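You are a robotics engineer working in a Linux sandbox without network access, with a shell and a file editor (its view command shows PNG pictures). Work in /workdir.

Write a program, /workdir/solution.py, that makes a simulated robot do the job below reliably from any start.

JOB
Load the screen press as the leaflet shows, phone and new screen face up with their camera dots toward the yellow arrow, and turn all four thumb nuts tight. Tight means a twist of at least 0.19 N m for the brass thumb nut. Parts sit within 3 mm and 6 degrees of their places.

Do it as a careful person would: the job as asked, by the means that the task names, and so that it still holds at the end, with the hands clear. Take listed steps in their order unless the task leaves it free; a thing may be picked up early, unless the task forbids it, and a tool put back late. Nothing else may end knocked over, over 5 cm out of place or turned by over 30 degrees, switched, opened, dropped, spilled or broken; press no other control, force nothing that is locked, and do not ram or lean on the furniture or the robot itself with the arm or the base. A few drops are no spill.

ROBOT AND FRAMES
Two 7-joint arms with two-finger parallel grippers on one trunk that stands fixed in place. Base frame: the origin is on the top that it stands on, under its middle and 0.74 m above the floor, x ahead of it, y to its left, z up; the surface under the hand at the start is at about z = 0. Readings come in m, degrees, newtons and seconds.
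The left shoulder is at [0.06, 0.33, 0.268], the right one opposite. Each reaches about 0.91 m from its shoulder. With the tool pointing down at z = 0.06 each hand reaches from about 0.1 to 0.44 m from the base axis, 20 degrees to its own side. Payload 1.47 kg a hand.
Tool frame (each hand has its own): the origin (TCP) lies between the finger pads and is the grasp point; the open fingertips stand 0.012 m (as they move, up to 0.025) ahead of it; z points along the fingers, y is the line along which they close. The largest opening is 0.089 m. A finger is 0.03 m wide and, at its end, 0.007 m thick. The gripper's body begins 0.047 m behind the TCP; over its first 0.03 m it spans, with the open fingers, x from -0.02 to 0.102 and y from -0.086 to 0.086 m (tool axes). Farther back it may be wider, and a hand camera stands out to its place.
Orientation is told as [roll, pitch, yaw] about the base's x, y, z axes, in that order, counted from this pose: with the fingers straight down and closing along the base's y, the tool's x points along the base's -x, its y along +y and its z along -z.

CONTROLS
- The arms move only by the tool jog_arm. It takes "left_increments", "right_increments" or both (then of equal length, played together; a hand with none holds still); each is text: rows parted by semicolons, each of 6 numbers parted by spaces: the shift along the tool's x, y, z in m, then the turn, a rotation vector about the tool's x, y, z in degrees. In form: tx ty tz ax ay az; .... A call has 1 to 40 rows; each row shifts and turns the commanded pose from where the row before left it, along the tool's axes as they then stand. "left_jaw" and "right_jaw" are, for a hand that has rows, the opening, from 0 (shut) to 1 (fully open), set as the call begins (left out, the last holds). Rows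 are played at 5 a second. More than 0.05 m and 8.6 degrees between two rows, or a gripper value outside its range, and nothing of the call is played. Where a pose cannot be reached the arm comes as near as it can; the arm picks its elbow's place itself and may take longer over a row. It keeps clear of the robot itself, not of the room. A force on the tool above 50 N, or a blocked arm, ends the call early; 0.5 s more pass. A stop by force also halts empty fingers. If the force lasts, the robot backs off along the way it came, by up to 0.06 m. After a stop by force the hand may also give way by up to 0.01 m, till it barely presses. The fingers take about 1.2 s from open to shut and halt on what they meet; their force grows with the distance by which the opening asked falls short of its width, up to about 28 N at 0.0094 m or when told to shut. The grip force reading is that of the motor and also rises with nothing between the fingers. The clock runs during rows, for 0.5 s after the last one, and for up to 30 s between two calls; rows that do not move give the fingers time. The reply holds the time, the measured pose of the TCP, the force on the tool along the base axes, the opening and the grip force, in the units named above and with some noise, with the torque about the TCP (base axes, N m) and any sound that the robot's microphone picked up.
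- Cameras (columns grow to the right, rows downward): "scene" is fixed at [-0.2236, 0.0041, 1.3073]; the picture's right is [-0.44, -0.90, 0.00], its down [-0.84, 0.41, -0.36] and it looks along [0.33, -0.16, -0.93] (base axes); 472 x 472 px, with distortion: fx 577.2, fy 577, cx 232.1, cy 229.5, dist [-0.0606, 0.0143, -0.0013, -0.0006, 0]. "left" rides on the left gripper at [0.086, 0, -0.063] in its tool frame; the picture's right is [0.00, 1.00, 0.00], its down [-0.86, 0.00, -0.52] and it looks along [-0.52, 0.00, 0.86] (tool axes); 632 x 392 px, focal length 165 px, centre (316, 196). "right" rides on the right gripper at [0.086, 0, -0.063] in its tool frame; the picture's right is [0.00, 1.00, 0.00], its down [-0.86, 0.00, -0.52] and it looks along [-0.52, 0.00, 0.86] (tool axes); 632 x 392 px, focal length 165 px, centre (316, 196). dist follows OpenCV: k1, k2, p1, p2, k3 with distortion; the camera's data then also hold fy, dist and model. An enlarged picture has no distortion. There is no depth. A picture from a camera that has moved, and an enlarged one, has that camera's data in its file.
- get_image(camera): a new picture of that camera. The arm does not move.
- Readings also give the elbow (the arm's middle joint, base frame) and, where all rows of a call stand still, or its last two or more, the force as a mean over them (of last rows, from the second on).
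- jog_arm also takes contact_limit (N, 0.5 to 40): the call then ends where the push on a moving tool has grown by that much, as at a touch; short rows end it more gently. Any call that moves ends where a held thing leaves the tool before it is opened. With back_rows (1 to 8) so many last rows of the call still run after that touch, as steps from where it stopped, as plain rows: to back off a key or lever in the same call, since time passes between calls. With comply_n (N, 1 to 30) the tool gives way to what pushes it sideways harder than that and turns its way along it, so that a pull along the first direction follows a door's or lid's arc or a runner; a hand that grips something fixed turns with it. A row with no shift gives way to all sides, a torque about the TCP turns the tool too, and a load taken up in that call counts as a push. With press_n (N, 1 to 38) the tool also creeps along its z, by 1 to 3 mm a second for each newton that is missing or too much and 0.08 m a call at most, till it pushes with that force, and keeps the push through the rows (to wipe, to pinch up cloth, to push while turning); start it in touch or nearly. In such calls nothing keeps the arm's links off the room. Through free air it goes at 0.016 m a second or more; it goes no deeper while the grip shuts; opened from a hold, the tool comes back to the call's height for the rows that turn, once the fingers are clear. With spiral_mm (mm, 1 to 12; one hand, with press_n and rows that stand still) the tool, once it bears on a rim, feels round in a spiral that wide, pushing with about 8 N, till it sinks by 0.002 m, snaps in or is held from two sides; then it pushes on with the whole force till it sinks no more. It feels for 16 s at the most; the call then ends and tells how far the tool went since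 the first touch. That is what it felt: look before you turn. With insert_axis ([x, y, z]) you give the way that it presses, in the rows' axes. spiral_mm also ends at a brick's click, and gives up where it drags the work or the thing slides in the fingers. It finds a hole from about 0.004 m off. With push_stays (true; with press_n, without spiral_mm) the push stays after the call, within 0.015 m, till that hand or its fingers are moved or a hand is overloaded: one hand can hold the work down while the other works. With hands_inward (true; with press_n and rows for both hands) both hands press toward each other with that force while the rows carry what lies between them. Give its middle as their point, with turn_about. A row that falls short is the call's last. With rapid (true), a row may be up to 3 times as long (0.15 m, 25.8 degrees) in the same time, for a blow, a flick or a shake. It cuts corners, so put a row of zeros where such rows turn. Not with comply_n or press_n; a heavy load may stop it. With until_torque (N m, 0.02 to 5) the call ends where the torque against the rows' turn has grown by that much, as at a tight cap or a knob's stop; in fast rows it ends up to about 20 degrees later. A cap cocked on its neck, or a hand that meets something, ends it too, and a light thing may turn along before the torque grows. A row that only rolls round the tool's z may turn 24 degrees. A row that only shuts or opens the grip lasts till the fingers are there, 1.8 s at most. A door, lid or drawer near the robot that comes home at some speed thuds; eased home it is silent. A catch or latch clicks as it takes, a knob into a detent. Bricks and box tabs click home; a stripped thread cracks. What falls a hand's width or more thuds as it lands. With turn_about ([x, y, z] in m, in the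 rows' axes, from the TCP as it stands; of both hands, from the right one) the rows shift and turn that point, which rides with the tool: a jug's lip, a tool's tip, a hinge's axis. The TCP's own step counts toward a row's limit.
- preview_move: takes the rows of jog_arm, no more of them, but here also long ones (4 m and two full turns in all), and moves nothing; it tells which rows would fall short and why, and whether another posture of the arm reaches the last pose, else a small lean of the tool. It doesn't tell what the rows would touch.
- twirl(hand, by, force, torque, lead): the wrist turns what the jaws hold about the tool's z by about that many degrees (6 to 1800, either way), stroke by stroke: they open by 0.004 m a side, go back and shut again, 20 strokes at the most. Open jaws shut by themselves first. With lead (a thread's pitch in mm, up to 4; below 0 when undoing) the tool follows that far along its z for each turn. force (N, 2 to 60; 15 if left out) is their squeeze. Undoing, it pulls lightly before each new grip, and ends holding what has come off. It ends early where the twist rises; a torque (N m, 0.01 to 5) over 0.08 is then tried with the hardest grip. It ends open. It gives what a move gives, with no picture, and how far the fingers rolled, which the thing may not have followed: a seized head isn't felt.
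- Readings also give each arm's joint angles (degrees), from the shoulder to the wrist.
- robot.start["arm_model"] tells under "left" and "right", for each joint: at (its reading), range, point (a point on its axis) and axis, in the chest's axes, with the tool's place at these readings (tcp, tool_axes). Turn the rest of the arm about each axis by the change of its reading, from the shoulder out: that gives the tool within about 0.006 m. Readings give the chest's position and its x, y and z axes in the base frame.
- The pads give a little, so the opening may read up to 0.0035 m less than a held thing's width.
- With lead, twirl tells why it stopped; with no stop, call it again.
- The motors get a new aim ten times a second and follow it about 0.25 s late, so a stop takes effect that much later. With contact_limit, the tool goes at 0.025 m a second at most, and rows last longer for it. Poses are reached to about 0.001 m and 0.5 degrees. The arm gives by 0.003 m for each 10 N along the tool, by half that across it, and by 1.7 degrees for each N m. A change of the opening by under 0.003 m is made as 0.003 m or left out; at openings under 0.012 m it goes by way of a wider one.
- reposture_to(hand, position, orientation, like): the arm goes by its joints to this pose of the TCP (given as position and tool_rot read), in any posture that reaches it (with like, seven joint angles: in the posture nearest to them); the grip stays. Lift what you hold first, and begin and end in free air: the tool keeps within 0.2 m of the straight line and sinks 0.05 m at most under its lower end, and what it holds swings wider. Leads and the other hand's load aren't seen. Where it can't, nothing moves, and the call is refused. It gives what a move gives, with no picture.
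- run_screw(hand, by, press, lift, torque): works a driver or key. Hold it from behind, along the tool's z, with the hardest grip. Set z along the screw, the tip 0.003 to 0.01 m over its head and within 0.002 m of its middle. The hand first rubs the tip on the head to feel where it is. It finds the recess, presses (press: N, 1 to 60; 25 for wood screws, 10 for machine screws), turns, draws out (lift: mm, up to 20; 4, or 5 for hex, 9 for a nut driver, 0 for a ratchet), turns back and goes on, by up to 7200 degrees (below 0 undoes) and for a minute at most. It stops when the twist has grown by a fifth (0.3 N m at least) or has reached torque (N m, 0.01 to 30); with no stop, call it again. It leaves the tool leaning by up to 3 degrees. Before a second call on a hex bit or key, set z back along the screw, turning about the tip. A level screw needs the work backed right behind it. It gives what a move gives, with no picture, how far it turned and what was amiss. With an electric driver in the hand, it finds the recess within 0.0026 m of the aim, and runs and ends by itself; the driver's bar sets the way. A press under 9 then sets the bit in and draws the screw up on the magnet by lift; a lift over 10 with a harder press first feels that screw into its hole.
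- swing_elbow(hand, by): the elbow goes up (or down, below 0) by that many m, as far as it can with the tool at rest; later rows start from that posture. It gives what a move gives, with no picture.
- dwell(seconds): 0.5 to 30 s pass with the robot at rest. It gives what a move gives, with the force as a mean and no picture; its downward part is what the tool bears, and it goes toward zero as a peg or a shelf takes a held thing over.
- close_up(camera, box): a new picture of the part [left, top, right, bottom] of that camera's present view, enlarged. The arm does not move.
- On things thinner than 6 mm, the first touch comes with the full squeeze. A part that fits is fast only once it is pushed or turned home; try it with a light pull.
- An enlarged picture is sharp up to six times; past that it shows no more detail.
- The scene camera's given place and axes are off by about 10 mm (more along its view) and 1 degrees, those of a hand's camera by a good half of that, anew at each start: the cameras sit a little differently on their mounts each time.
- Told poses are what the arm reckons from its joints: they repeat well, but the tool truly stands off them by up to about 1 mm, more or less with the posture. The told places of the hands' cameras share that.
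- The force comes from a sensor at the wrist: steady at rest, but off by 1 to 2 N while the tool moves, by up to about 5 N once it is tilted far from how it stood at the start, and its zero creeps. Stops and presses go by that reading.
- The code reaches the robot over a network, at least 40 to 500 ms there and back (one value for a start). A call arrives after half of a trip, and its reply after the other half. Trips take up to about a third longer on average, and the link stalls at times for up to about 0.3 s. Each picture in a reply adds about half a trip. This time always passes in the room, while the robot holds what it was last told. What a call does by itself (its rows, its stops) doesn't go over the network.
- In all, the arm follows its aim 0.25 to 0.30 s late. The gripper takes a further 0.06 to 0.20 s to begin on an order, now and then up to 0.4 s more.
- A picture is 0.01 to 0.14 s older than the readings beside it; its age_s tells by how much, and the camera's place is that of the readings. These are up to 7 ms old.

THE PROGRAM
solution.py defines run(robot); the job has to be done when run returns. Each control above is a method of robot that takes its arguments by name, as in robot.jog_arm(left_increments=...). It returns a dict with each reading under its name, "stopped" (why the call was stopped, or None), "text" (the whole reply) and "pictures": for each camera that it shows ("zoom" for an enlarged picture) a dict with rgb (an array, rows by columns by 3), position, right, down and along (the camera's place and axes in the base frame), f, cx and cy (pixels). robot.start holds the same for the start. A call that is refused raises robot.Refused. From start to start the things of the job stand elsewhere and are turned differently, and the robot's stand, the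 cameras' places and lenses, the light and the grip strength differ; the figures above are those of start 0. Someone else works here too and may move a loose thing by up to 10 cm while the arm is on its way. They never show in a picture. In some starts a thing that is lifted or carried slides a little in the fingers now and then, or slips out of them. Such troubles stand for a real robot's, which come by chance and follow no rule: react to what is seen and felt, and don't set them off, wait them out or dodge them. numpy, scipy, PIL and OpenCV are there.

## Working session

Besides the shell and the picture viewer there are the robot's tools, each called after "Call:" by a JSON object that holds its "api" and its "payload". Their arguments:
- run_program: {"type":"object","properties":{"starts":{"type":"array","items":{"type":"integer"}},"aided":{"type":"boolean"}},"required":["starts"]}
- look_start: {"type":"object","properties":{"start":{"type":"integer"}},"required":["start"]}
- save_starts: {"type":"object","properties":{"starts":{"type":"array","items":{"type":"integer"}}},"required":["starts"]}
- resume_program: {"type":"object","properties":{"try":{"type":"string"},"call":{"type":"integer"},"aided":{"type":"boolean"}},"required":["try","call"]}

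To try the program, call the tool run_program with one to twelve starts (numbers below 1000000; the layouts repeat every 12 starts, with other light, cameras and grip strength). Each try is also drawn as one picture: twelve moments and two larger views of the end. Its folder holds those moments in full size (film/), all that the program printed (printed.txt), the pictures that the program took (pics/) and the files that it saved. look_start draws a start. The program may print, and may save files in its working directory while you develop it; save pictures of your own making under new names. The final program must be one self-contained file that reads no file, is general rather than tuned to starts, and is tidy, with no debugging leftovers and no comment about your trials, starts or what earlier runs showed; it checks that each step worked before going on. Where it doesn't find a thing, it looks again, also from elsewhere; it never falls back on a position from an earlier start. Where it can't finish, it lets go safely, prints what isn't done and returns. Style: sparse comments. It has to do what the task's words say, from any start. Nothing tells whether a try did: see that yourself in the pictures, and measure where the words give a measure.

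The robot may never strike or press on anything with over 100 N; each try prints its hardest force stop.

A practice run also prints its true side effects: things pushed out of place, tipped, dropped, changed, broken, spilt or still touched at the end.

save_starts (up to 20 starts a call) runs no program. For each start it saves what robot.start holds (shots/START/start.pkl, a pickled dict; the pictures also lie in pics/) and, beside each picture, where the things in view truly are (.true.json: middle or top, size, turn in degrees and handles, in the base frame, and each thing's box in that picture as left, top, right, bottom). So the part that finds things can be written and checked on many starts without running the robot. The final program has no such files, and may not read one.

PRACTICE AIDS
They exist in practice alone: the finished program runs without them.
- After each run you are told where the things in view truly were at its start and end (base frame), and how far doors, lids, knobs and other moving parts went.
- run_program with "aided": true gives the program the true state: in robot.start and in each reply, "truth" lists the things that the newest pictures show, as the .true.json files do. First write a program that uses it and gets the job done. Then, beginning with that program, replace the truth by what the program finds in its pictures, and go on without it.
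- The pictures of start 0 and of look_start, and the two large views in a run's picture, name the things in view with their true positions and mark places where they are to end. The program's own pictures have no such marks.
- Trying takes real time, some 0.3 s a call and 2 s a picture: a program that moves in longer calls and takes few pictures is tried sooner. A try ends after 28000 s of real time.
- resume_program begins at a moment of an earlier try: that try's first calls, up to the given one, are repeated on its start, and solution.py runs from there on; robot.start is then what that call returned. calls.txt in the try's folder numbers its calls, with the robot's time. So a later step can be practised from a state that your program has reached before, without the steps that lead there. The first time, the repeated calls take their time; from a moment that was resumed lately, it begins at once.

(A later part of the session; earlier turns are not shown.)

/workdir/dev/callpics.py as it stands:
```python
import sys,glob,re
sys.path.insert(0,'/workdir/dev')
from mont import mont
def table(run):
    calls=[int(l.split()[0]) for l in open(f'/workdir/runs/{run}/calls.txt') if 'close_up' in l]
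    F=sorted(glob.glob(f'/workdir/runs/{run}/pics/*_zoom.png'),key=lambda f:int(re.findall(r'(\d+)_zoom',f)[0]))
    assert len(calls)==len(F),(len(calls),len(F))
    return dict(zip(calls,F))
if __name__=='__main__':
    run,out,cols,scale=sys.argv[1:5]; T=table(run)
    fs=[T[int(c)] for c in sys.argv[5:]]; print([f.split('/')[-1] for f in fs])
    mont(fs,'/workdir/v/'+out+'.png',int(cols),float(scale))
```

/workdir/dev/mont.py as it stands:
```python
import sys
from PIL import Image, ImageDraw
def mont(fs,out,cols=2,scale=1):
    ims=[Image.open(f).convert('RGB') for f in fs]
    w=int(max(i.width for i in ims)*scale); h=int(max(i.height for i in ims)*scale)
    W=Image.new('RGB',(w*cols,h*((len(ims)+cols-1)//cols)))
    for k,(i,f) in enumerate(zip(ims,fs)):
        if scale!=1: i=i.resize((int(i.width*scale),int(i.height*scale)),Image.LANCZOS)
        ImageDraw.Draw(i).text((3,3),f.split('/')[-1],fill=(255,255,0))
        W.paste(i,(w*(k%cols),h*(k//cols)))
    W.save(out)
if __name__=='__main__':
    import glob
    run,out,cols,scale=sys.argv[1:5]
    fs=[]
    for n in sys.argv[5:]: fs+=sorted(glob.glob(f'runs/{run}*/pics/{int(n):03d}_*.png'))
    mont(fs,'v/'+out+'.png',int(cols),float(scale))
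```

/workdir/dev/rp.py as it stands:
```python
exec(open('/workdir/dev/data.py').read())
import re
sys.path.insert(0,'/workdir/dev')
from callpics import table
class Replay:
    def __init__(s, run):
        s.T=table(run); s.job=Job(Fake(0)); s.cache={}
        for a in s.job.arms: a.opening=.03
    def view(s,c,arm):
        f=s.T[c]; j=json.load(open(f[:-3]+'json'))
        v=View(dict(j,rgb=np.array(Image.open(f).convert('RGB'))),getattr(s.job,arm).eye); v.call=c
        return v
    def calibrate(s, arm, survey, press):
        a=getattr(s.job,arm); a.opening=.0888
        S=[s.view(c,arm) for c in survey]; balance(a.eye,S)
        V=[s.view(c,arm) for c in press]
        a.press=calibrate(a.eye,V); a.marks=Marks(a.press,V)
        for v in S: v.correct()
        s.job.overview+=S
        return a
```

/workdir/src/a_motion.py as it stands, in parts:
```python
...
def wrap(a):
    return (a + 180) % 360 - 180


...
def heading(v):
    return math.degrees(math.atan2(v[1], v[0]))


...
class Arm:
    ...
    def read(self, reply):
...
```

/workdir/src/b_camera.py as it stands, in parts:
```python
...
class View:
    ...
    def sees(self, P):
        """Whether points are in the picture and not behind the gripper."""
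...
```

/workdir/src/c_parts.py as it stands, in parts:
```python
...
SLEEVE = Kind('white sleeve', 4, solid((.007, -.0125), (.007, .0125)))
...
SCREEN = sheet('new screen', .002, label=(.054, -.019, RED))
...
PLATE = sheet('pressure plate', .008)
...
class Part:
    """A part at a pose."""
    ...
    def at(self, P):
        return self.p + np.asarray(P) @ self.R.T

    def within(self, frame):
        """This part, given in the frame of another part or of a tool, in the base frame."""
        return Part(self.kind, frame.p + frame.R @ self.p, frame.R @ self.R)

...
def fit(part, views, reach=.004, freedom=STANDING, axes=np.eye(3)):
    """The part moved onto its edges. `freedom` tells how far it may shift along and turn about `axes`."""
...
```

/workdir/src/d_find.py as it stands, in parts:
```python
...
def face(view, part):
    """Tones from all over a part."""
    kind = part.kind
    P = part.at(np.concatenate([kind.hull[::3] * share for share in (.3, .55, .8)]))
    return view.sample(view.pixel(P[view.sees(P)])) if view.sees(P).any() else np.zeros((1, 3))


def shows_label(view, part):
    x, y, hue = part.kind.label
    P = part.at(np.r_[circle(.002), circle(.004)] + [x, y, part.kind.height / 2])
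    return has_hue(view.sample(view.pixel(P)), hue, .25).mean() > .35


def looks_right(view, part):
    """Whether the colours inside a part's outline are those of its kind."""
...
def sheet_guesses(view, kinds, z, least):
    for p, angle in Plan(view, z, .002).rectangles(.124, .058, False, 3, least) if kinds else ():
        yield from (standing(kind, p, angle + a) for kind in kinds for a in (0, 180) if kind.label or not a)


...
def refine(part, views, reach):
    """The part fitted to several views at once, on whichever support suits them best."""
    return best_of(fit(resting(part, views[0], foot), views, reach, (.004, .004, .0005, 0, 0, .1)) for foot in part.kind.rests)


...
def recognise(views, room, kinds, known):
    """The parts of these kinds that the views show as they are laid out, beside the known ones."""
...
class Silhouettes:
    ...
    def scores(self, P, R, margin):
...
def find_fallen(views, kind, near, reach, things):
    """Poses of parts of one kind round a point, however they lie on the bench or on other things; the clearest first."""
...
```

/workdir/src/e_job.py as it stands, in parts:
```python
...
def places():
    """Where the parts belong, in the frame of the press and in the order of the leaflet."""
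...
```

```bash
cd /workdir; cat > dev/t74.py <<'E'
exec(open('/workdir/dev/rp.py').read())
run=sys.argv[1]
r=Replay(run); C=sorted(r.T)
L=r.calibrate('left',C[:3],C[3:11]); R=r.calibrate('right',C[11:15],C[15:23])
print(L.press.p,R.press.p)
P=list(places()); times={int(l.split()[0]):l.split()[1] for l in open(f'/workdir/runs/{run}/calls.txt')}
for c in C:
  if c<int(sys.argv[2]) or c>int(sys.argv[3]): continue
  best=None
  for arm in ('left','right'):
    a=getattr(r.job,arm); a.opening=.025
    v=r.view(c,arm)
    if np.linalg.norm((v.p-a.press.p)[:2])>.2: continue
    plate=[p for p in P if p.kind is PLATE][0].within(a.press)
    if v.sees(plate.at(PLATE.hull)).mean()<.3: continue
    m=max(a.marks.scores(v,a.press,k,3).max() for k in (0,1))
    s=fit(plate,[v],.004,(.003,.003,.0005,0,0,.05))
    if best is None or m+s.match>best[0]: best=(m+s.match,arm,m,s,plate,v)
  if best and best[3].match>.5: _,arm,m,s,plate,v=best; print(c,times[c],arm,round(m,2),round(s.match,2),((s.p-plate.p)*1e3).round(1),round(wrap(heading(s.R[:,0])-heading(plate.R[:,0])),1),round(v.f/165,1),v.p.round(2))
E
python dev/t74.py 050_start325 400 605 & python dev/t74.py 050_start333 400 1100 > /tmp/o333; wait; echo; cat /tmp/o333
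```

```text
[ 0.232  -0.1711  0.016 ] [ 0.2313 -0.1721  0.016 ]
401 527.4 right 0.93 0.5 [ 2.4  0.6 -1. ] -0.1 1.7 [ 0.32 -0.17  0.19]
441 578.5 right 0.97 0.92 [1.9 0.2 0.2] -0.1 1.7 [ 0.14 -0.17  0.19]
459 607.8 right 0.94 0.73 [ 1.7  0.4 -0.3] -0.3 2.8 [ 0.2  -0.13  0.19]
471 630.9 right 0.95 0.69 [1.9 0.8 0.6] -0.2 2.4 [ 0.2  -0.13  0.19]
494 661.7 left 0.35 0.8 [ 3.3  0.7 -0.5] -0.4 2.8 [ 0.31 -0.15  0.18]
495 661.9 left 0.39 0.64 [-0.4  0.7 -0.5] -0.3 2.8 [ 0.31 -0.15  0.18]
498 665.5 left 0.95 0.89 [ 3.2  0.7 -0. ] -0.4 1.7 [ 0.32 -0.18  0.22]
501 672.6 left 0.97 0.82 [-1.7  1.1 -0.1] -0.3 1.7 [ 0.15 -0.17  0.22]
514 702.3 left 0.68 0.68 [ 3.   1.1 -0.8] -0.5 2.4 [ 0.26 -0.14  0.18]
547 763.5 left 0.5 0.77 [-1.6  0.4 -0.8] -0.3 2.4 [ 0.15 -0.19  0.18]
569 790.5 left 0.47 0.73 [ 2.7  0.7 -0.9] -0.4 2.8 [ 0.26 -0.2   0.18]
581 806.4 left 0.45 0.68 [ 2.9  0.4 -1. ] -0.4 2.4 [ 0.26 -0.2   0.18]
582 806.6 left 0.93 0.94 [ 2.9  0.5 -0.8] -0.4 1.7 [ 0.26 -0.2   0.18]
585 809.1 left 0.53 0.96 [ 3.6  1.1 -0.3] -0.2 1.7 [ 0.36 -0.15  0.18]
588 810.9 left 0.96 0.95 [ 3.3  0.5 -0. ] -0.3 1.7 [ 0.32 -0.18  0.22]
591 817.0 left 0.98 0.81 [-1.6  0.8 -0.2] -0.3 1.7 [ 0.15 -0.17  0.22]
594 820.6 left 0.92 0.78 [ 1.2  0.9 -0.1] 0.2 1.6 [ 0.1  -0.17  0.19]
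597 824.4 left 0.91 0.87 [ 3.1 -1.1 -0.4] -0.3 1.6 [ 0.23 -0.31  0.19]
600 828.0 left 0.75 0.8 [ 3.7  0.5 -0.2] -0.5 1.6 [ 0.37 -0.18  0.19]
603 831.7 left 0.97 0.89 [ 2.7  0.8 -0. ] -0.9 1.6 [ 0.24 -0.03  0.19]

[ 0.2318 -0.1725  0.016 ] [ 0.2313 -0.1714  0.016 ]
444 668.3 right 0.97 0.92 [-0.6  0.3  0.1] -0.2 1.7 [ 0.15 -0.17  0.19]
469 705.9 right 0.93 0.65 [-0.6  0.3 -0.2] -0.3 2.8 [ 0.2  -0.14  0.19]
480 723.0 right 0.93 0.68 [-0.5  0.1 -0.1] -0.4 2.4 [ 0.2  -0.14  0.19]
505 758.0 right 0.65 0.64 [-0.1  0.2 -0.1] -0.2 2.8 [ 0.25 -0.15  0.19]
506 758.4 right 0.91 0.6 [ 0.4  0.3 -0. ] -0.4 2.8 [ 0.25 -0.15  0.19]
517 775.6 right 0.77 0.7 [-0.2  0.1 -0.1] -0.2 2.4 [ 0.25 -0.15  0.19]
580 834.9 right 0.94 0.65 [-0.6  0.3  0.1] -0.2 2.8 [ 0.21 -0.2   0.19]
589 852.5 right 0.81 0.66 [-0.7  0.3  0.1] -0.1 2.4 [ 0.21 -0.19  0.19]
614 885.0 right 0.66 0.72 [-0.4  0.3 -0.1] -0.4 2.8 [ 0.25 -0.2   0.19]
623 902.7 right 0.67 0.7 [-0.5  0.1 -0.1] -0.4 2.4 [ 0.25 -0.2   0.19]
624 903.1 right 0.86 0.92 [-0.4  0.1  0. ] -0.3 1.7 [ 0.25 -0.2   0.19]
631 910.8 right 0.65 0.65 [-0.3 -0.8  0.1] -0.0 1.7 [ 0.22 -0.34  0.19]
650 937.2 right 0.91 0.76 [-0.8 -0.3  0.3] -0.2 1.2 [ 0.18 -0.26  0.19]
651 937.6 right 0.89 0.66 [-0.6 -0.1  0.2] -0.2 2.8 [ 0.18 -0.26  0.19]
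663 960.9 right 0.88 0.85 [ 0.5 -2.1  0.2] -0.7 1.7 [ 0.19 -0.26  0.19]
689 995.1 right 0.94 0.67 [ 1.1 -2.   0.2] -0.8 1.2 [ 0.27 -0.26  0.19]
690 995.5 right 0.92 0.64 [-0.1 -1.8  0.3] -0.6 2.8 [ 0.27 -0.26  0.19]
702 1012.6 right 0.79 0.73 [ 1.5 -2.   0. ] -0.8 1.7 [ 0.27 -0.26  0.19]
739 1069.3 right 0.5 0.68 [ 1.  -2.1  0.2] -0.9 2.4 [ 0.27 -0.24  0.21]
742 1072.2 right 0.7 0.69 [ 0.8 -2.6  0.1] -0.6 2.4 [ 0.18 -0.3   0.21]
746 1079.7 right 0.45 0.57 [ 0.8 -1.7  0.3] -0.7 2.8 [ 0.23 -0.15  0.2 ]
770 1256.3 right 0.59 0.7 [ 0.6 -2.6  0.1] -0.8 2.4 [ 0.25 -0.27  0.2 ]
773 1259.2 right 0.95 0.57 [-2.  -2.7  0.1] -0.9 2.4 [ 0.15 -0.3   0.2 ]
808 1309.1 right 0.63 0.54 [ 1.  -2.3  0.2] -1.2 2.4 [ 0.33 -0.29  0.2 ]
812 1312.7 right 0.55 0.5 [ 1.4 -2.7  0.2] -0.9 2.8 [ 0.33 -0.29  0.2 ]
813 1313.1 right 0.57 0.52 [ 1.3 -2.6  0.2] -1.0 2.8 [ 0.33 -0.29  0.2 ]
816 1316.2 right 0.93 0.63 [ 0.4 -1.6  0.4] -0.7 1.7 [ 0.32 -0.17  0.23]
819 1322.8 right 0.97 0.62 [ 0.7 -1.5  0.2] -0.7 1.7 [ 0.15 -0.17  0.23]
841 1501.3 right 0.82 0.69 [ 1.  -2.2 -0.1] -1.0 2.4 [ 0.24 -0.3   0.2 ]
861 1527.5 right 0.8 0.55 [ 0.4 -1.3  0.3] -1.0 2.8 [ 0.27 -0.14  0.21]
872 1543.5 right 0.94 0.5 [ 0.8 -1.6  0. ] -0.8 2.4 [ 0.27 -0.14  0.21]
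875 1546.4 right 0.74 0.62 [ 0.4 -1.9 -0.2] -1.0 2.4 [ 0.18 -0.21  0.21]
879 1551.3 right 0.72 0.64 [ 0.6 -2.  -0. ] -0.9 2.8 [ 0.25 -0.18  0.2 ]
903 1730.3 right 0.58 0.57 [ 0.3 -2.1  0.2] -0.9 2.4 [ 0.2  -0.21  0.2 ]
927 1765.2 right 0.59 0.7 [ 0.6 -1.7  0. ] -1.0 2.8 [ 0.25 -0.2   0.2 ]
940 1788.7 right 0.59 0.51 [ 0.3 -1.9  0.1] -0.9 2.4 [ 0.25 -0.2   0.2 ]
944 1793.5 right 0.69 0.59 [ 0.3 -1.9  0.2] -0.9 2.8 [ 0.32 -0.2   0.2 ]
968 1970.2 right 0.78 0.62 [-0.9 -2.4 -0.1] -0.2 2.4 [ 0.28 -0.21  0.2 ]
972 1976.4 right 0.92 0.5 [-0.8 -2.5  0.2] -0.1 2.8 [ 0.23 -0.15  0.2 ]
995 2031.7 right 0.75 0.63 [-0.4 -2.7  0.1] 0.0 2.4 [ 0.36 -0.21  0.2 ]
998 2034.6 right 0.74 0.61 [-0.5 -3.1  0.1] 0.1 2.4 [ 0.31 -0.3   0.2 ]
1001 2037.2 right 0.69 0.67 [-1.4 -2.3  0.1] -0.1 2.8 [ 0.25 -0.18  0.2 ]
```

View /workdir/runs/050_start326/film.png

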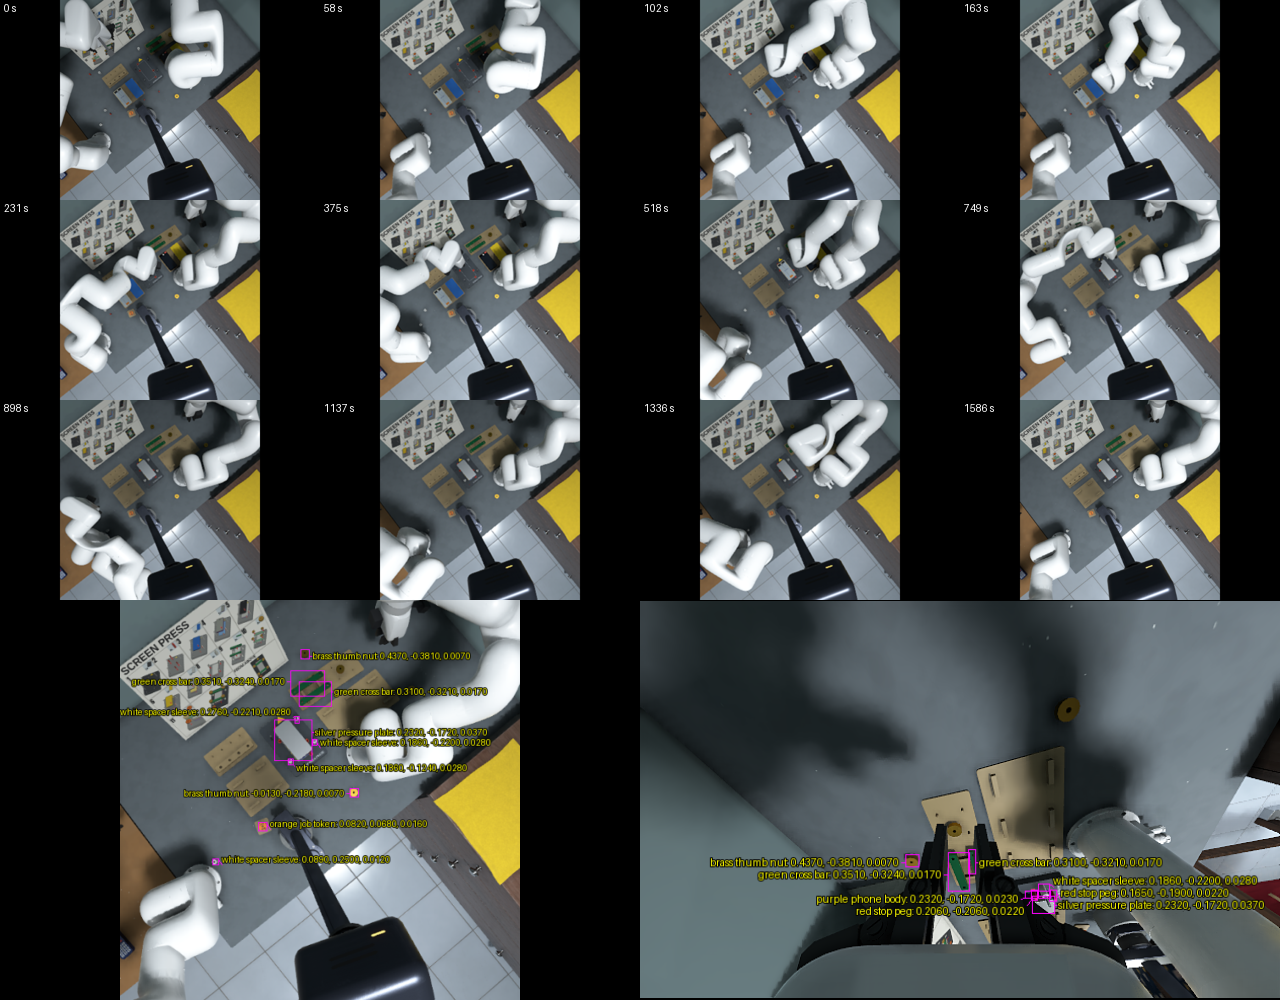

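```bash
cd /workdir; sed -n 648,666p runs/050_start333/calls.txt | tr '\n' ';'; echo; sed -n 686,703p runs/050_start333/calls.txt | tr '\n' ';'; echo; grep -h -A14 '^cross bar' runs/048*/log.txt | grep -E 'lower|spiral|SLID|cross bar|held' | cut -c1-150 | head -130
```

```text
648 934.3 s preview_move;649 936.9 s jog_arm;650 937.2 s close_up;651 937.6 s close_up;652 939.0 s jog_arm;653 940.4 s jog_arm;654 941.8 s jog_arm;655 943.2 s jog_arm;656 944.7 s jog_arm;657 946.1 s jog_arm;658 947.7 s jog_arm;659 949.1 s jog_arm;660 957.2 s jog_arm;661 958.8 s jog_arm;662 960.7 s jog_arm;663 960.9 s close_up;664 962.9 s jog_arm;665 963.2 s preview_move;666 965.8 s jog_arm;
686 992.1 s jog_arm;687 992.4 s preview_move;688 994.8 s jog_arm;689 995.1 s close_up;690 995.5 s close_up;691 996.9 s jog_arm;692 998.3 s jog_arm;693 999.7 s jog_arm;694 1001.1 s jog_arm;695 1002.5 s jog_arm;696 1004.0 s jog_arm;697 1006.2 s jog_arm;698 1007.6 s jog_arm;699 1008.9 s jog_arm;700 1010.5 s jog_arm;701 1012.3 s jog_arm;702 1012.6 s close_up;703 1014.7 s jog_arm;
cross bar [ 0.353 -0.333  0.017] [0. 0. 1.] 0.81 try 1 call 931
   held [ 0.4 -1.1  0.3] [ 0.   1.7 -0.1] 0.82 0.0181
   held [ 0.2 -1.  -0.6] [-0.  -0.2 -0.2] 0.83 0.0181
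   lower True [ 0.2 -0.  -1.1] [0.1 0.1 1.6]
  check cross bar [-0.1 -0.9 -0.3] 0.4 0.69 True
cross bar [ 0.311 -0.332  0.016] [0. 0. 1.] 0.8 try 1 call 972
   held [ 0.6 -1.2  0.3] [ 0.   1.9 -0.1] 0.81 0.0181
STOP 992 jog_arm stopped in row 6 (right hand): the held thing left the tool; the commanded pose is now the measured one
TROUBLE stopped in row 6 (right hand): the held thing left the tool; the commanded pose is now the measured one
LOST cross bar [ 0.3103 -0.3319  0.1247]
search cross bar [ 0.31  -0.332  0.125] 3 call 1002 [(array([ 0.3006, -0.333 ,  0.0122]), array([0., 0., 1.]), np.float64(0.75), True, '')]
over cross bar [ 0.301 -0.333  0.012] 3 call 1011 [(array([ 0.2996, -0.3313,  0.015 ]), array([0.32, 0.25, 0.91]), np.float64(0.6), True, '')]
cross bar [ 0.3   -0.331  0.015] [0.32 0.25 0.91] 0.6 try 1 call 1011
TROUBLE the fingers do not close on the cross bar
over cross bar [ 0.3   -0.331  0.015] 3 call 1036 [(array([ 0.2945, -0.334 ,  0.0146]), array([-0.43, -0.11,  0.89]), np.float64(0.53), True, '')]
cross bar [ 0.294 -0.334  0.015] [-0.43 -0.11  0.89] 0.53 try 2 call 1036
   held [ 0.9 -2.5  5.6] [ 0.  -2.   0.6] 0.51 0.0196
   held [ 2.3 -1.   1.2] [0.  1.2 0.1] 0.57 0.0196
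TROUBLE the cross bar has slipped out
LOST cross bar [ 0.277  -0.1766  0.0943]
STOP 1064 jog_arm stopped in row 3 (right hand): the held thing left the tool; the commanded pose is now the measured one
TROUBLE stopped in row 3 (right hand): the held thing left the tool; the commanded pose is now the measured one
search cross bar [ 0.277 -0.177  0.094] 3 call 1073 [(array([ 0.3545, -0.1707,  0.0014]), array([0., 0., 1.]), np.float64(0.8), True, ''), (array([ 0.
over cross bar [ 0.354 -0.171  0.001] 3 call 1082 [(array([ 0.3537, -0.1714,  0.004 ]), array([0., 0., 1.]), np.float64(0.64), True, '')]
cross bar [ 0.354 -0.171  0.004] [0. 0. 1.] 0.64 try 1 call 1100
   held [ 0.5 -1.2 -0.8] [-0.   0.5 -0.1] 0.78 0.0181
   held [-1.  -1.   1.8] [ 0.  -1.4 -0.1] 0.84 0.0181
   lower True [ 0.2  0.3 -0.8] [ 0.1 -0.2  0.6]
  check cross bar [-0.3 -0.1 -0.1] 0.4 0.75 True
   lower True [-0.2  0.9 -0.2] [0.3 0.6 0.5]
cross bar [ 0.341 -0.345  0.016] [0. 0. 1.] 0.7 try 1 call 573
   held [-0.4 -1.3  1.6] [-0.   2.1 -0.1] 0.7 0.0179
   held [-1.8 -1.1  3.8] [-0.   0.1 -0.2] 0.75 0.0179
   lower True [ 0.  -0.1 21.4] [-0.5  0.  -0.3]
   spiral [-1.3  0.4 -0.6] [-1.4 -0.5  5. ]  it sank and bears again, or i
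  check cross bar [-0.4 -1.3  0. ] 1.4 0.64 True
cross bar [ 0.299 -0.345  0.015] [0. 0. 1.] 0.77 try 1 call 614
   held [-0.2 -1.3 -2.2] [-0.   0.5 -0.1] 0.69 0.0179
   held [-2.6 -1.   1.9] [ 0.  -2.3  0. ] 0.75 0.0179
SLID 2.3 0.002
   lower True [-0.1  0.6 20.5] [-0.3  0.2  0.7]
   spiral [-1.1  2.7 -1. ] [-0.8  0.2  4.2]  it sank and bears again, or i
  check cross bar [-0.5 -0.8 -0.2] 1.1 0.67 True
cross bar [ 0.352 -0.324  0.016] [0. 0. 1.] 0.74 try 1 call 892
   held [ 1.3  0.3 -0.1] [-0.   1.7 -0.2] 0.73 0.0178
   held [0.6 0.3 2.3] [-0.  -0.2 -0.1] 0.75 0.0178
   lower True [-0.   0.5 -1. ] [ 0.1 -0.5  1.2]
  check cross bar [-0.4 -1.5 -0.1] 0.4 0.72 True
cross bar [ 0.31  -0.318  0.016] [0. 0. 1.] 0.69 try 1 call 933
   held [2.1 0.3 0.6] [ 0.   2.4 -0.2] 0.77 0.0178
   held [0.5 0.3 4.1] [-0.  -0.2 -0.1] 0.75 0.0178
   lower True [-0.   0.3 -0.7] [-0.3 -0.2  1.9]
  check cross bar [ 0.4 -1.4 -0.2] 0.6 0.73 True
cross bar [ 0.296 -0.334  0.016] [0. 0. 1.] 0.74 try 1 call 721
   held [ 0.8 -0.9  1.1] [-0.   2.4 -0.1] 0.8 0.0181
   held [ 0.6 -0.7  1.7] [0.  1.8 0. ] 0.75 0.0181
   lower True [ 0.1  0.2 -1. ] [0.4 0.2 1.4]
  check cross bar [-0.1 -1.5 -0.3] 0.6 0.67 True
cross bar [ 0.337 -0.332  0.017] [0. 0. 1.] 0.73 try 1 call 762
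   held [ 0.1 -0.9  1.2] [-0.   1.7 -0.1] 0.81 0.0181
   held [-0.5 -0.7  0.8] [ 0.  -0.7  0. ] 0.76 0.0181
   lower True [ 0.4 -0.   4.8] [ 0.6 -0.2 -0.2]
  check cross bar [ 0.2 -1.3 -0.2] 0.4 0.71 True
   lower True [ 0.8  0.2 -0.4] [ 3.3  0.8 -0. ]
cross bar [ 0.321 -0.329  0.017] [0. 0. 1.] 0.67 try 1 call 602
   held [1.1 0.5 0.4] [-0.   2.2  0. ] 0.73 0.0181
   held [1.1 0.8 1.2] [-0.   1.3 -0. ] 0.71 0.0181
   lower True [ 0.  -0.5 -1.3] [-0.2 -0.3  1.8]
  check cross bar [ 0.  -0.3 -0.2] 0.5 0.6 True
cross bar [ 0.362 -0.325  0.016] [0. 0. 1.] 0.68 try 1 call 638
   held [2.2 0.5 0.1] [-0.   2.4  0.1] 0.7 0.0181
   held [1.  0.8 2.8] [-0.   0.2  0.1] 0.69 0.0181
   lower True [ 0.5  0.3 -1.4] [0.  0.1 1.4]
  check cross bar [-0.2 -1.4 -0.2] 0.7 0.65 True
   lower True [ 0.2 -0.5  7.5] [ 0.3 -0.1  0.5]
   spiral [ 0.  -1.  -1.5] [-1.3 -1.2  6.1]  it sank and bears again, or i
cross bar [ 0.353 -0.334  0.016] [0. 0. 1.] 0.81 try 1 call 629
   held [ 0.3 -1.1 -2.6] [-0.   0.7 -0. ] 0.76 0.018
   held [ 0.8 -0.9  3.3] [-0.   2.5 -0.1] 0.81 0.018
   lower True [-0. -0. -1.] [0.2 0.  1.4]
  check cross bar [ 0.2 -1.4 -0.2] 0.3 0.74 True
cross bar [ 0.312 -0.333  0.016] [0. 0. 1.] 0.83 try 1 call 670
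   held [-0.  -1.1 -1.6] [ 0.   0.7 -0.1] 0.75 0.018
   held [-0.4 -0.9 -0.6] [ 0.  -0.  -0.3] 0.8 0.018
   lower True [-0.1  0.6 -1. ] [-0.2 -0.   1.1]
  check cross bar [-0.2 -1.1 -0.2] 0.5 0.75 True
cross bar [ 0.312 -0.363  0.017] [0. 0. 1.] 0.82 try 1 call 603
   held [1.5 0.6 0.7] [-0.   2.3  0.2] 0.82 0.018
   held [0.5 0.8 0.7] [ 0.  -1.2  0.2] 0.82 0.018
   lower True [-0.3  0.4 -1. ] [ 1.4 -0.7  1. ]
  check cross bar [-0.3 -1.5 -0.2] 0.2 0.75 True
cross bar [ 0.353 -0.36   0.017] [0. 0. 1.] 0.8 try 1 call 644
   held [-0.3  0.8 -0.3] [ 0.  -0.5  0.3] 0.85 0.018
   held [-1.   0.9  1.5] [ 0.  -1.8  0.3] 0.84 0.018
   lower True [-0.   0.1 -1.3] [-0.1 -0.4  1.4]
  check cross bar [-0.3 -0.1 -0.1] 0.1 0.77 True
cross bar [ 0.393 -0.335  0.016] [0. 0. 1.] 0.85 try 1 call 699
   held [ 1.9 -0.1 -1. ] [ 0.   0.7 -0.1] 0.77 0.018
   held [1.2 0.1 0.9] [ 0.  -0.8 -0.3] 0.77 0.018
   lower True [-0.4 -0.2  5.2] [ 0.3  0.1 -0.2]
  check cross bar [-0.8 -1.3 -0.2] 0.2 0.69 True
cross bar [ 0.352 -0.326  0.016] [0. 0. 1.] 0.86 try 1 call 737
   held [ 1.5 -0.2 -0.7] [ 0.   1.7 -0. ] 0.83 0.018
   held [ 1.3  0.1 -1.7] [-0.  -0.8 -0.4] 0.76 0.018
   lower True [ 0.2 -0.4 -1. ] [0.2 0.1 1.4]
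  check cross bar [-0.4 -0.2 -0.2] 0.3 0.72 True
cross bar [ 0.353 -0.326  0.016] [0. 0. 1.] 0.74 try 1 call 554
   held [-0.6 -0.8 -1.7] [-0.   0.1  0.1] 0.75 0.0181
   held [-1.1 -0.5  0.1] [ 0.  -1.   0.3] 0.75 0.0181
   lower True [-0.   0.6 -1.2] [ 0.  -0.3  1.1]
  check cross bar [-0.3 -0.3 -0.1] 0.4 0.67 True
cross bar [ 0.311 -0.325  0.016] [0. 0. 1.] 0.71 try 1 call 587
   held [-0.5 -1.  -1.7] [-0.  -0.8  0.3] 0.78 0.0181
STOP 608 jog_arm stopped in row 7 (right hand): the held thing left the tool; the commanded pose is now the measured one
TROUBLE stopped in row 7 (right hand): the held thing left the tool; the commanded pose is now the measured one
LOST cross bar [ 0.2773 -0.1742  0.125 ]
search cross bar [ 0.277 -0.174  0.125] 3 call 618 [(array([ 0.2981, -0.2146,  0.0307]), array([-0.99,  0.12,  0.  ]), np.float64(0.55), True, '')]
over cross bar [ 0.298 -0.215  0.031] 3 call 627 [(array([ 0.2969, -0.2209,  0.025 ]), array([ 0.99, -0.12,  0.  ]), np.float64(0.41), True, '')]
cross bar [ 0.297 -0.218  0.025] [ 0.99 -0.12  0.  ] 0.48 try 1 call 663
   held [ 1.  -0.   6.6] [-0.  -0.  -0.4] 0.36 0.0081
over cross bar [ 0.38  -0.64   0.011] 3 call 706 [(array([ 0.3784, -0.6423,  0.004 ]), array([0., 0., 1.]), np.float64(0.73), True, '')]
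cross bar [ 0.378 -0.642  0.004] [0. 0. 1.] 0.73 try 1 call 724
   held [ 1.7 -0.5 -0.8] [-0.   0.3 -0.7] 0.75 0.0181
   held [-0.4 -0.6  3.2] [ 0.  -1.7  0.1] 0.84 0.0181
SLID -2.0 0.002
   lower True [-0.2  0.5 22.5] [-0.2  0.   0.4]
   spiral [ 0.5  2.4 -0.1] [0.2 0.2 4.3]  it sank and bears again, or i
  check cross bar [ 0.1 -1.2 -0.2] 0.4 0.71 True
cross bar [ 0.306 -0.322  0.017] [0. 0. 1.] 0.82 try 1 call 613
   held [-0.7 -0.1 -2.2] [-0.  -0.6 -0.3] 0.76 0.018
```

```bash
cd /workdir; awk '$1>480{printf "%s:%s:%s ", $1,$2,substr($4,1,3)}' runs/050_start326/calls.txt | sed 's/pre/P/g; s/jog/J/g; s/clo/C/g' | tr ' ' '\n' | grep -v ':P$' | awk -F: '{printf "%s%s ", $3,$1}' | fold -w 220
```

```text
C481 J482 J484 C485 J487 C488 J490 J491 C492 J493 J494 J495 J496 J497 J498 J499 J500 J501 J502 J504 C505 J506 J507 J508 J509 J510 J511 J512 J513 J514 J515 C516 J518 J519 J521 C522 J524 C525 J527 J528 C529 J530 J531 J532 
J533 J534 J535 J536 J537 J538 J539 J540 J542 C543 C544 J546 C547 J549 C550 J552 J553 J554 J555 J556 J557 J558 J559 J560 J561 J562 J563 C564 J565 J567 rep568 J570 C571 J573 C574 J576 J577 C578 J579 J580 J581 J582 J583 J58
4 J585 J587 rep588 rep589 rep590 rep591 J593 C594 J595 J596 J597 J598 J599 J600 J601 J602 J603 J604 J605 C606 J608 C609 J610 J612 C613 J615 C616 J618 J619 J620 J622 C623 J625 C626 J628 C629 J631 J632 C633 J635 C636 J638 
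C639 J641 C642 J644 C645 J647 C648 J650 J652 C653 J655 C656 J658 C659 J661 C662 J664 C665 J667 C668 J670 J672 C673 J675 C676 J678 J679 C680 J682 C683 J685 C686 J688 C689 J691 C692 J694 C695 J697 rep698 J700 C701 J703 C70
4 J707 rep708 J710 C711 J713 rep714 J716 C717 J719 C720 J722 C723 J725 C726 J728 C729 J731 C732 J734 C735 J737 C738 J740 C741 J743 C744 J746 C747 J749 C750 J752 C753 J755 C756 J758 C759 J761 J763 C764 J766 C767 J769 C770
 J772 C773 J775 C776 J778 C779 J784 rep785 J790 C791 J793 C794 J796 C797 J799 C800 J802 C803 J805 C806 J811 rep812 J814 C815 J817 C818 J820 C821 J823 C824 J826 C827 J829 C830 J832 J833 C834 J836 C837 J839 C840 J843 C844 
J846 C847 J849 C850 J852 C853 J855 C856 J858 C859 J861 J862 C863 J865 C866 J868 C869 J871 C872 J874 C875 J877 C878 J880 C881 J883 C884 J886 C887 J889 J891 C892 J894 C895 J897 C898 J900 C901 J903 C904 J906 C907 J909 C910 
J912 C913 J915 
```

```bash
cd /workdir; python dev/callpics.py 050_start326 a326 3 .8 609 613 616 623 626 629 633 636 639 642 645 648;  python dev/callpics.py 050_start325 b325 3 .7 709 719 722 725 728 731
```

```text
['666_zoom.png', '670_zoom.png', '673_zoom.png', '680_zoom.png', '683_zoom.png', '686_zoom.png', '691_zoom.png', '694_zoom.png', '697_zoom.png', '700_zoom.png', '704_zoom.png', '707_zoom.png']
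['765_zoom.png', '775_zoom.png', '778_zoom.png', '781_zoom.png', '784_zoom.png', '788_zoom.png']
```

View /workdir/v/a326.png

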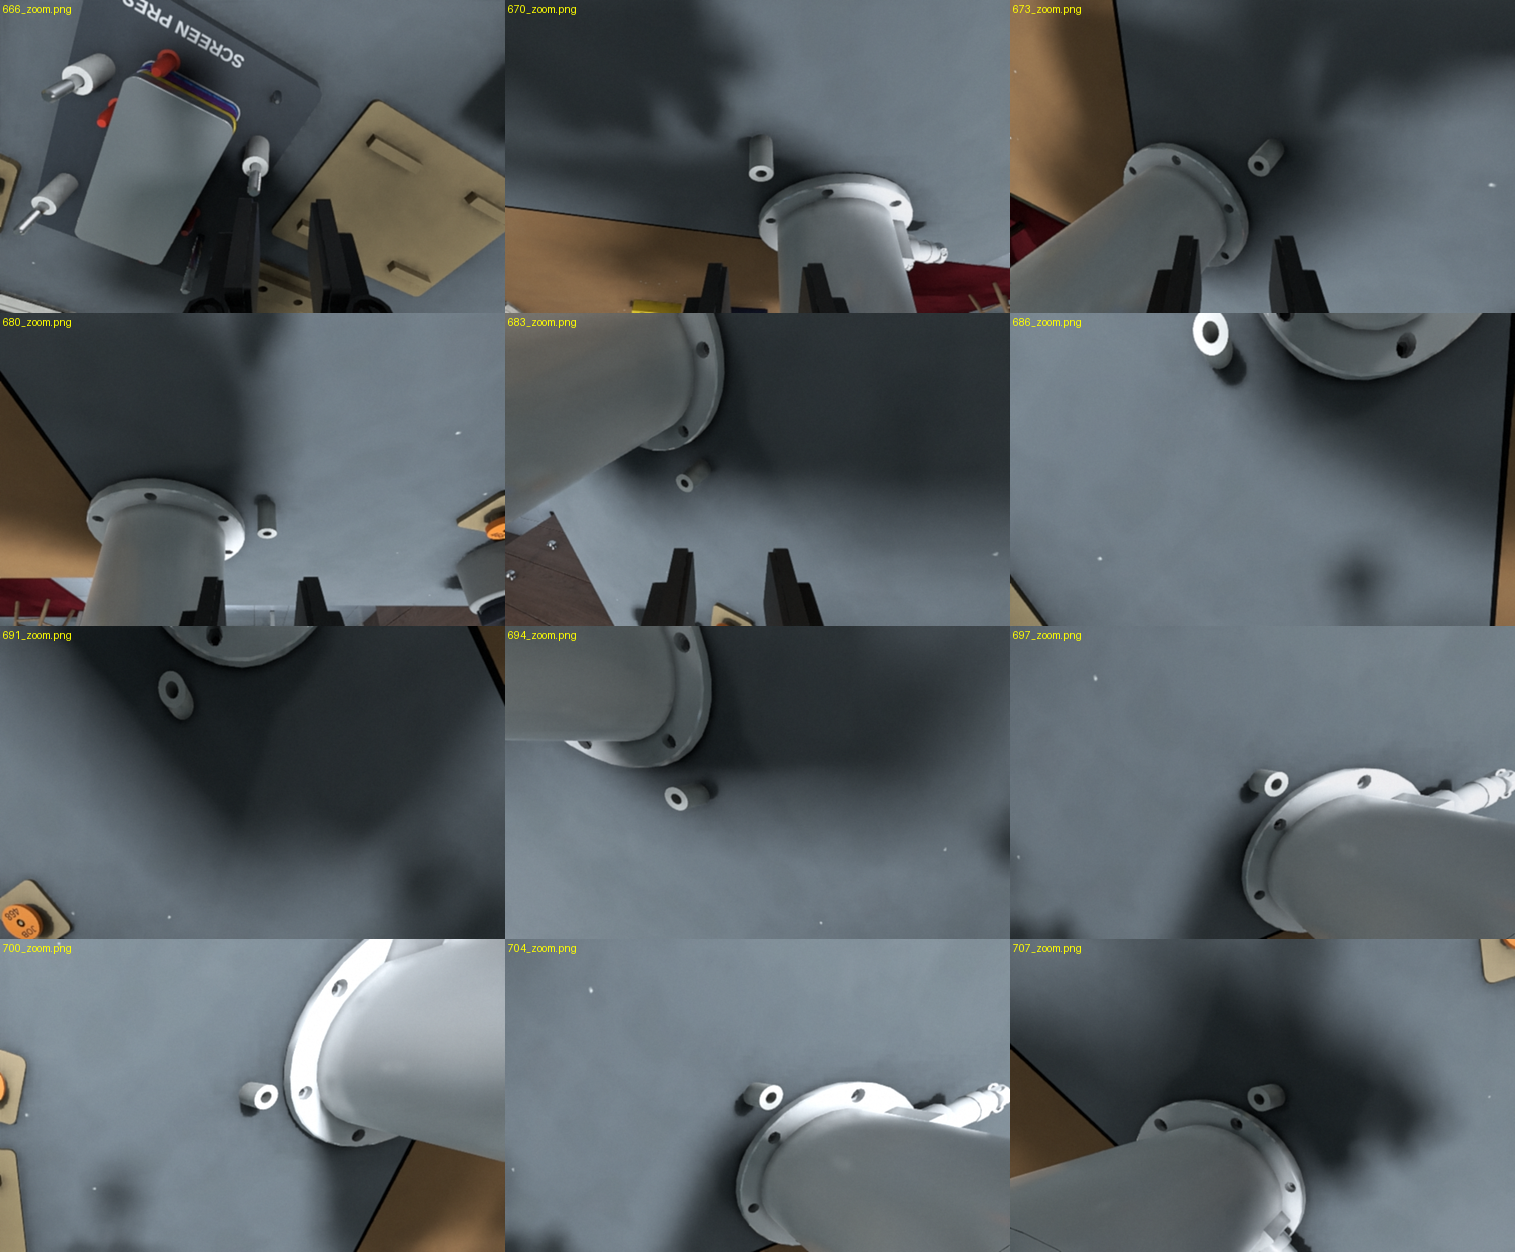

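View /workdir/v/b325.png

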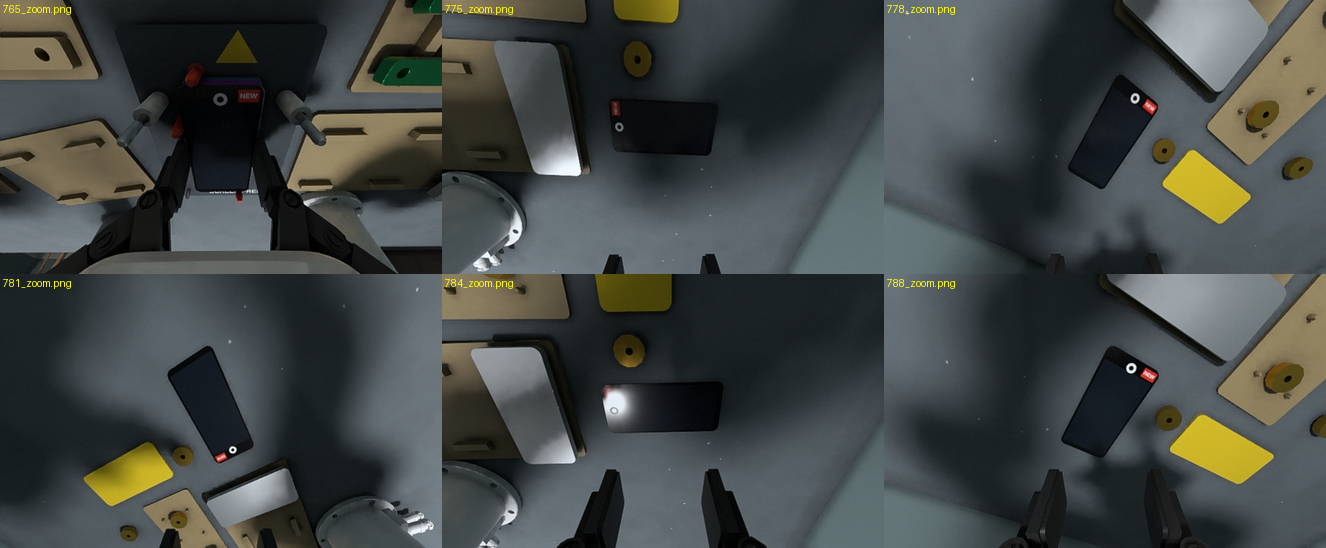

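```bash
cd /workdir; cat > dev/t75.py <<'E'
exec(open('/workdir/dev/rp.py').read())
r=Replay('050_start325'); C=sorted(r.T)
L=r.calibrate('left',C[:3],C[3:11]); R=r.calibrate('right',C[11:15],C[15:23])
R.opening=.066
for cs,reach in (((719,722,725),.07),((728,731,734),.16)):
    V=[r.view(c,'right') for c in cs]
    near=np.array([.18,-.6,.001])
    for p in find_fallen(V,SCREEN,near,reach,[]): print(cs,p.p,round(heading(p.R[:,0])),p.R[:,2],p.match,p.face_down)
    for v in V:
        for z in (.006,):
            for g in sheet_guesses(v,[SCREEN],z,.4):
                if np.abs(g.p-near)[:2].max()<.03: g.p[2]=z-.001; print('  guess',g.p,round(heading(g.R[:,0])),looks_right(v,g),(np.linalg.norm(face(v,g)[:,1:],axis=1)<.27).mean(),np.median(face(v,g),0),shows_label(v,g))
E
cat > dev/t76.py <<'E'
exec(open('/workdir/dev/rp.py').read())
r=Replay('050_start326'); C=sorted(r.T)
L=r.calibrate('left',C[:3],C[3:11]); R=r.calibrate('right',C[11:15],C[15:23])
L.opening=.027
true=np.array([.089,.25,.0125])
for cs,reach in (((623,626,629),.07),((633,636,639),.16),((642,645,648),.07),((636,639,642),.16),((639,642,645),.16)):
    V=[r.view(c,'left') for c in cs]
    print(cs,[(p.p,p.R[:,2].round(1),round(p.match,2)) for p in find_fallen(V,SLEEVE,np.array([.143,.258,.012]),reach,[]) if p.match>.3])
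    print('   recog',[(p.p,round(p.match,2)) for p in recognise(V,r.job.room,[SLEEVE],[])], 'refine',refine(Part(SLEEVE,true),V,.004).match,[looks_right(v,Part(SLEEVE,true)) for v in V])
E
python dev/t75.py & python dev/t76.py > /tmp/o76; wait; cat /tmp/o76
```

```text
(719, 722, 725) [ 0.1872 -0.5999  0.0013] 90 [0. 0. 1.] 0.9360788784114378 False
  guess [ 0.188  -0.6006  0.005 ] 90 True 0.9393939393939394 [ 2.9649 -0.0678 -0.0916] True
  guess [ 0.188  -0.6006  0.005 ] -90 False 0.9393939393939394 [ 2.9727 -0.0695 -0.086 ] False
  guess [ 0.188  -0.5706  0.005 ] 90 False 0.9696969696969697 [ 3.0108 -0.0602 -0.0624] False
  guess [ 0.188  -0.5706  0.005 ] -90 False 1.0 [ 2.9686 -0.0659 -0.0692] False
  guess [ 0.186  -0.6001  0.005 ] 90 True 0.9090909090909091 [ 3.5221 -0.1082 -0.1946] True
  guess [ 0.186  -0.6001  0.005 ] -90 False 0.9393939393939394 [ 3.4591 -0.1191 -0.1931] False
  guess [ 0.188  -0.6001  0.005 ] 90 True 0.9090909090909091 [ 3.5259 -0.1116 -0.1947] True
  guess [ 0.188  -0.6001  0.005 ] -90 False 0.9090909090909091 [ 3.4742 -0.1271 -0.1998] False
  guess [ 0.186  -0.6161  0.005 ] 90 False 1.0 [ 3.5594 -0.0985 -0.1783] False
  guess [ 0.186  -0.6161  0.005 ] -90 False 1.0 [ 3.5275 -0.0998 -0.1746] False
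  guess [ 0.188  -0.5701  0.005 ] 87 False 0.8484848484848485 [ 3.5719 -0.0435 -0.1263] False
  guess [ 0.188  -0.5701  0.005 ] -93 False 0.8787878787878788 [ 3.5514 -0.0652 -0.136 ] False
  guess [ 0.1864 -0.6011  0.005 ] 90 True 0.7878787878787878 [ 3.5574 -0.1088 -0.2122] True
  guess [ 0.1864 -0.6011  0.005 ] -90 False 0.7272727272727273 [ 3.5422 -0.1149 -0.2118] False
  guess [ 0.1864 -0.5991  0.005 ] 90 True 0.7575757575757576 [ 3.5617 -0.1105 -0.2158] True
  guess [ 0.1864 -0.5991  0.005 ] -90 False 0.7272727272727273 [ 3.5508 -0.1137 -0.2172] False
  guess [ 0.1884 -0.6011  0.005 ] 90 False 0.6666666666666666 [ 3.5497 -0.1175 -0.2152] True
  guess [ 0.1884 -0.6011  0.005 ] -90 False 0.6363636363636364 [ 3.5363 -0.1161 -0.2234] False
  guess [ 0.1884 -0.5991  0.005 ] 90 True 0.7575757575757576 [ 3.5532 -0.113  -0.2216] True
  guess [ 0.1884 -0.5991  0.005 ] -90 False 0.7272727272727273 [ 3.5494 -0.1144 -0.2193] False
  guess [ 0.1884 -0.6171  0.005 ] 90 False 0.696969696969697 [ 3.5607 -0.1105 -0.2147] False
  guess [ 0.1884 -0.6171  0.005 ] -90 False 0.6363636363636364 [ 3.5609 -0.1169 -0.2114] False
  guess [ 0.1899 -0.6013  0.005 ] 90 True 1.0 [ 3.7724 -0.0023 -0.0485] True
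  guess [ 0.1899 -0.6013  0.005 ] -90 False 1.0 [ 3.0796 -0.0385 -0.1655] False
  guess [ 0.1899 -0.5713  0.005 ] 93 False 1.0 [ 3.6689 -0.0138 -0.0457] False
  guess [ 0.1899 -0.5713  0.005 ] -87 False 1.0 [ 3.6588 -0.0143 -0.0539] False
  guess [ 0.1899 -0.5833  0.005 ] 93 False 1.0 [ 3.8357 -0.0224 -0.0276] False
  guess [ 0.1899 -0.5833  0.005 ] -87 False 1.0 [ 3.4189 -0.0353 -0.1203] False
  guess [ 0.1899 -0.6213  0.005 ] 90 False 1.0 [ 3.5033 -0.0352 -0.0753] False
  guess [ 0.1899 -0.6213  0.005 ] -90 False 1.0 [ 3.3694 -0.052  -0.0774] False
  guess [ 0.1861 -0.5988  0.005 ] 90 False 0.5151515151515151 [ 3.5362 -0.1512 -0.2199] True
  guess [ 0.1861 -0.5988  0.005 ] -90 False 0.696969696969697 [ 3.5313 -0.1517 -0.2171] False
  guess [ 0.1861 -0.5968  0.005 ] 90 False 0.5757575757575758 [ 3.5374 -0.1427 -0.2224] True
  guess [ 0.1861 -0.5968  0.005 ] -90 False 0.6363636363636364 [ 3.5396 -0.1453 -0.2194] False
  guess [ 0.1861 -0.6128  0.005 ] 90 False 0.45454545454545453 [ 3.5464 -0.1491 -0.225 ] False
  guess [ 0.1861 -0.6128  0.005 ] -90 False 0.48484848484848486 [ 3.5391 -0.1552 -0.2216] False
  guess [ 0.1845 -0.6028  0.005 ] 90 False 0.3333333333333333 [ 3.4588 -0.1497 -0.2415] True
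  guess [ 0.1845 -0.6028  0.005 ] -90 False 0.42424242424242425 [ 3.4634 -0.1436 -0.2333] False
  guess [ 0.1845 -0.6008  0.005 ] 90 False 0.36363636363636365 [ 3.4602 -0.1444 -0.238 ] True
  guess [ 0.1845 -0.6008  0.005 ] -90 False 0.36363636363636365 [ 3.4632 -0.1389 -0.233 ] False
  guess [ 0.1865 -0.6028  0.005 ] 90 False 0.24242424242424243 [ 3.4607 -0.1517 -0.2405] True
  guess [ 0.1865 -0.6028  0.005 ] -90 False 0.42424242424242425 [ 3.4507 -0.1396 -0.2371] False
  guess [ 0.1865 -0.6008  0.005 ] 90 False 0.3939393939393939 [ 3.4641 -0.1361 -0.2324] True
  guess [ 0.1865 -0.6008  0.005 ] -90 False 0.36363636363636365 [ 3.4525 -0.1422 -0.234 ] False
  guess [ 0.1865 -0.6188  0.005 ] 90 False 0.3939393939393939 [ 3.4506 -0.1442 -0.2539] False
  guess [ 0.1865 -0.6188  0.005 ] -90 False 0.36363636363636365 [ 3.4471 -0.1416 -0.2445] False
  guess [ 0.1865 -0.5748  0.005 ] 87 False 0.48484848484848486 [ 3.4728 -0.1235 -0.2032] False
  guess [ 0.1865 -0.5748  0.005 ] -93 False 0.48484848484848486 [ 3.4658 -0.1328 -0.2181] False
(623, 626, 629) [(array([0.0884, 0.2494, 0.0125]), array([0., 0., 1.]), np.float64(0.55))]
   recog [(array([0.0882, 0.2493, 0.012 ]), np.float64(0.88))] refine 0.8460727194330847 [np.False_, np.False_, np.True_]
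(633, 636, 639) [(array([0.0883, 0.2492, 0.0125]), array([0., 0., 1.]), np.float64(0.68)), (array([0.0722, 0.2747, 0.012 ]), array([1. , 0.1, 0. ]), np.float64(0.31))]
   recog [(array([0.0881, 0.2493, 0.0121]), np.float64(0.89))] refine 0.8629603664973999 [np.True_, np.False_, np.True_]
(642, 645, 648) [(array([0.0882, 0.2491, 0.0125]), array([0., 0., 1.]), np.float64(0.73)), (array([0.0882, 0.2491, 0.0125]), array([0., 0., 1.]), np.float64(0.72)), (array([0.0875, 0.2466, 0.0175]), array([0., 0., 1.]), np.float64(0.46)), (array([0.0704, 0.2759, 0.0096]), array([-1. , -0.2,  0. ]), np.float64(0.4)), (array([0.0907, 0.2826, 0.012 ]), array([-0.9, -0.5,  0. ]), np.float64(0.36)), (array([0.0756, 0.2715, 0.02  ]), array([1. , 0.3, 0. ]), np.float64(0.34)), (array([0.0726, 0.2689, 0.0233]), array([1. , 0.2, 0.1]), np.float64(0.31))]
   recog [(array([0.0883, 0.2491, 0.0124]), np.float64(0.91))] refine 0.8631144279043743 [np.True_, np.True_, np.True_]
(636, 639, 642) [(array([0.0883, 0.2491, 0.0125]), array([0., 0., 1.]), np.float64(0.63)), (array([0.0707, 0.2745, 0.012 ]), array([-1. , -0.2,  0. ]), np.float64(0.38))]
   recog [(array([0.0883, 0.249 , 0.0125]), np.float64(0.91))] refine 0.8688790450910502 [np.False_, np.True_, np.True_]
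(639, 642, 645) [(array([0.0883, 0.249 , 0.0125]), array([0., 0., 1.]), np.float64(0.7)), (array([0.0716, 0.2748, 0.012 ]), array([-1. , -0.2,  0. ]), np.float64(0.55)), (array([0.0706, 0.2686, 0.023 ]), array([1. , 0.2, 0. ]), np.float64(0.47)), (array([0.0759, 0.2697, 0.023 ]), array([-1. , -0.3,  0. ]), np.float64(0.45)), (array([0.0594, 0.2732, 0.012 ]), array([1. , 0.1, 0. ]), np.float64(0.42)), (array([0.01  , 0.298 , 0.0578]), array([-0.8, -0.3,  0.5]), np.float64(0.33)), (array([0.0764, 0.2555, 0.0524]), array([ 1. , -0.1,  0. ]), np.float64(0.31))]
   recog [(array([0.0883, 0.2491, 0.0124]), np.float64(0.91))] refine 0.9098942472555799 [np.True_, np.True_, np.True_]
```

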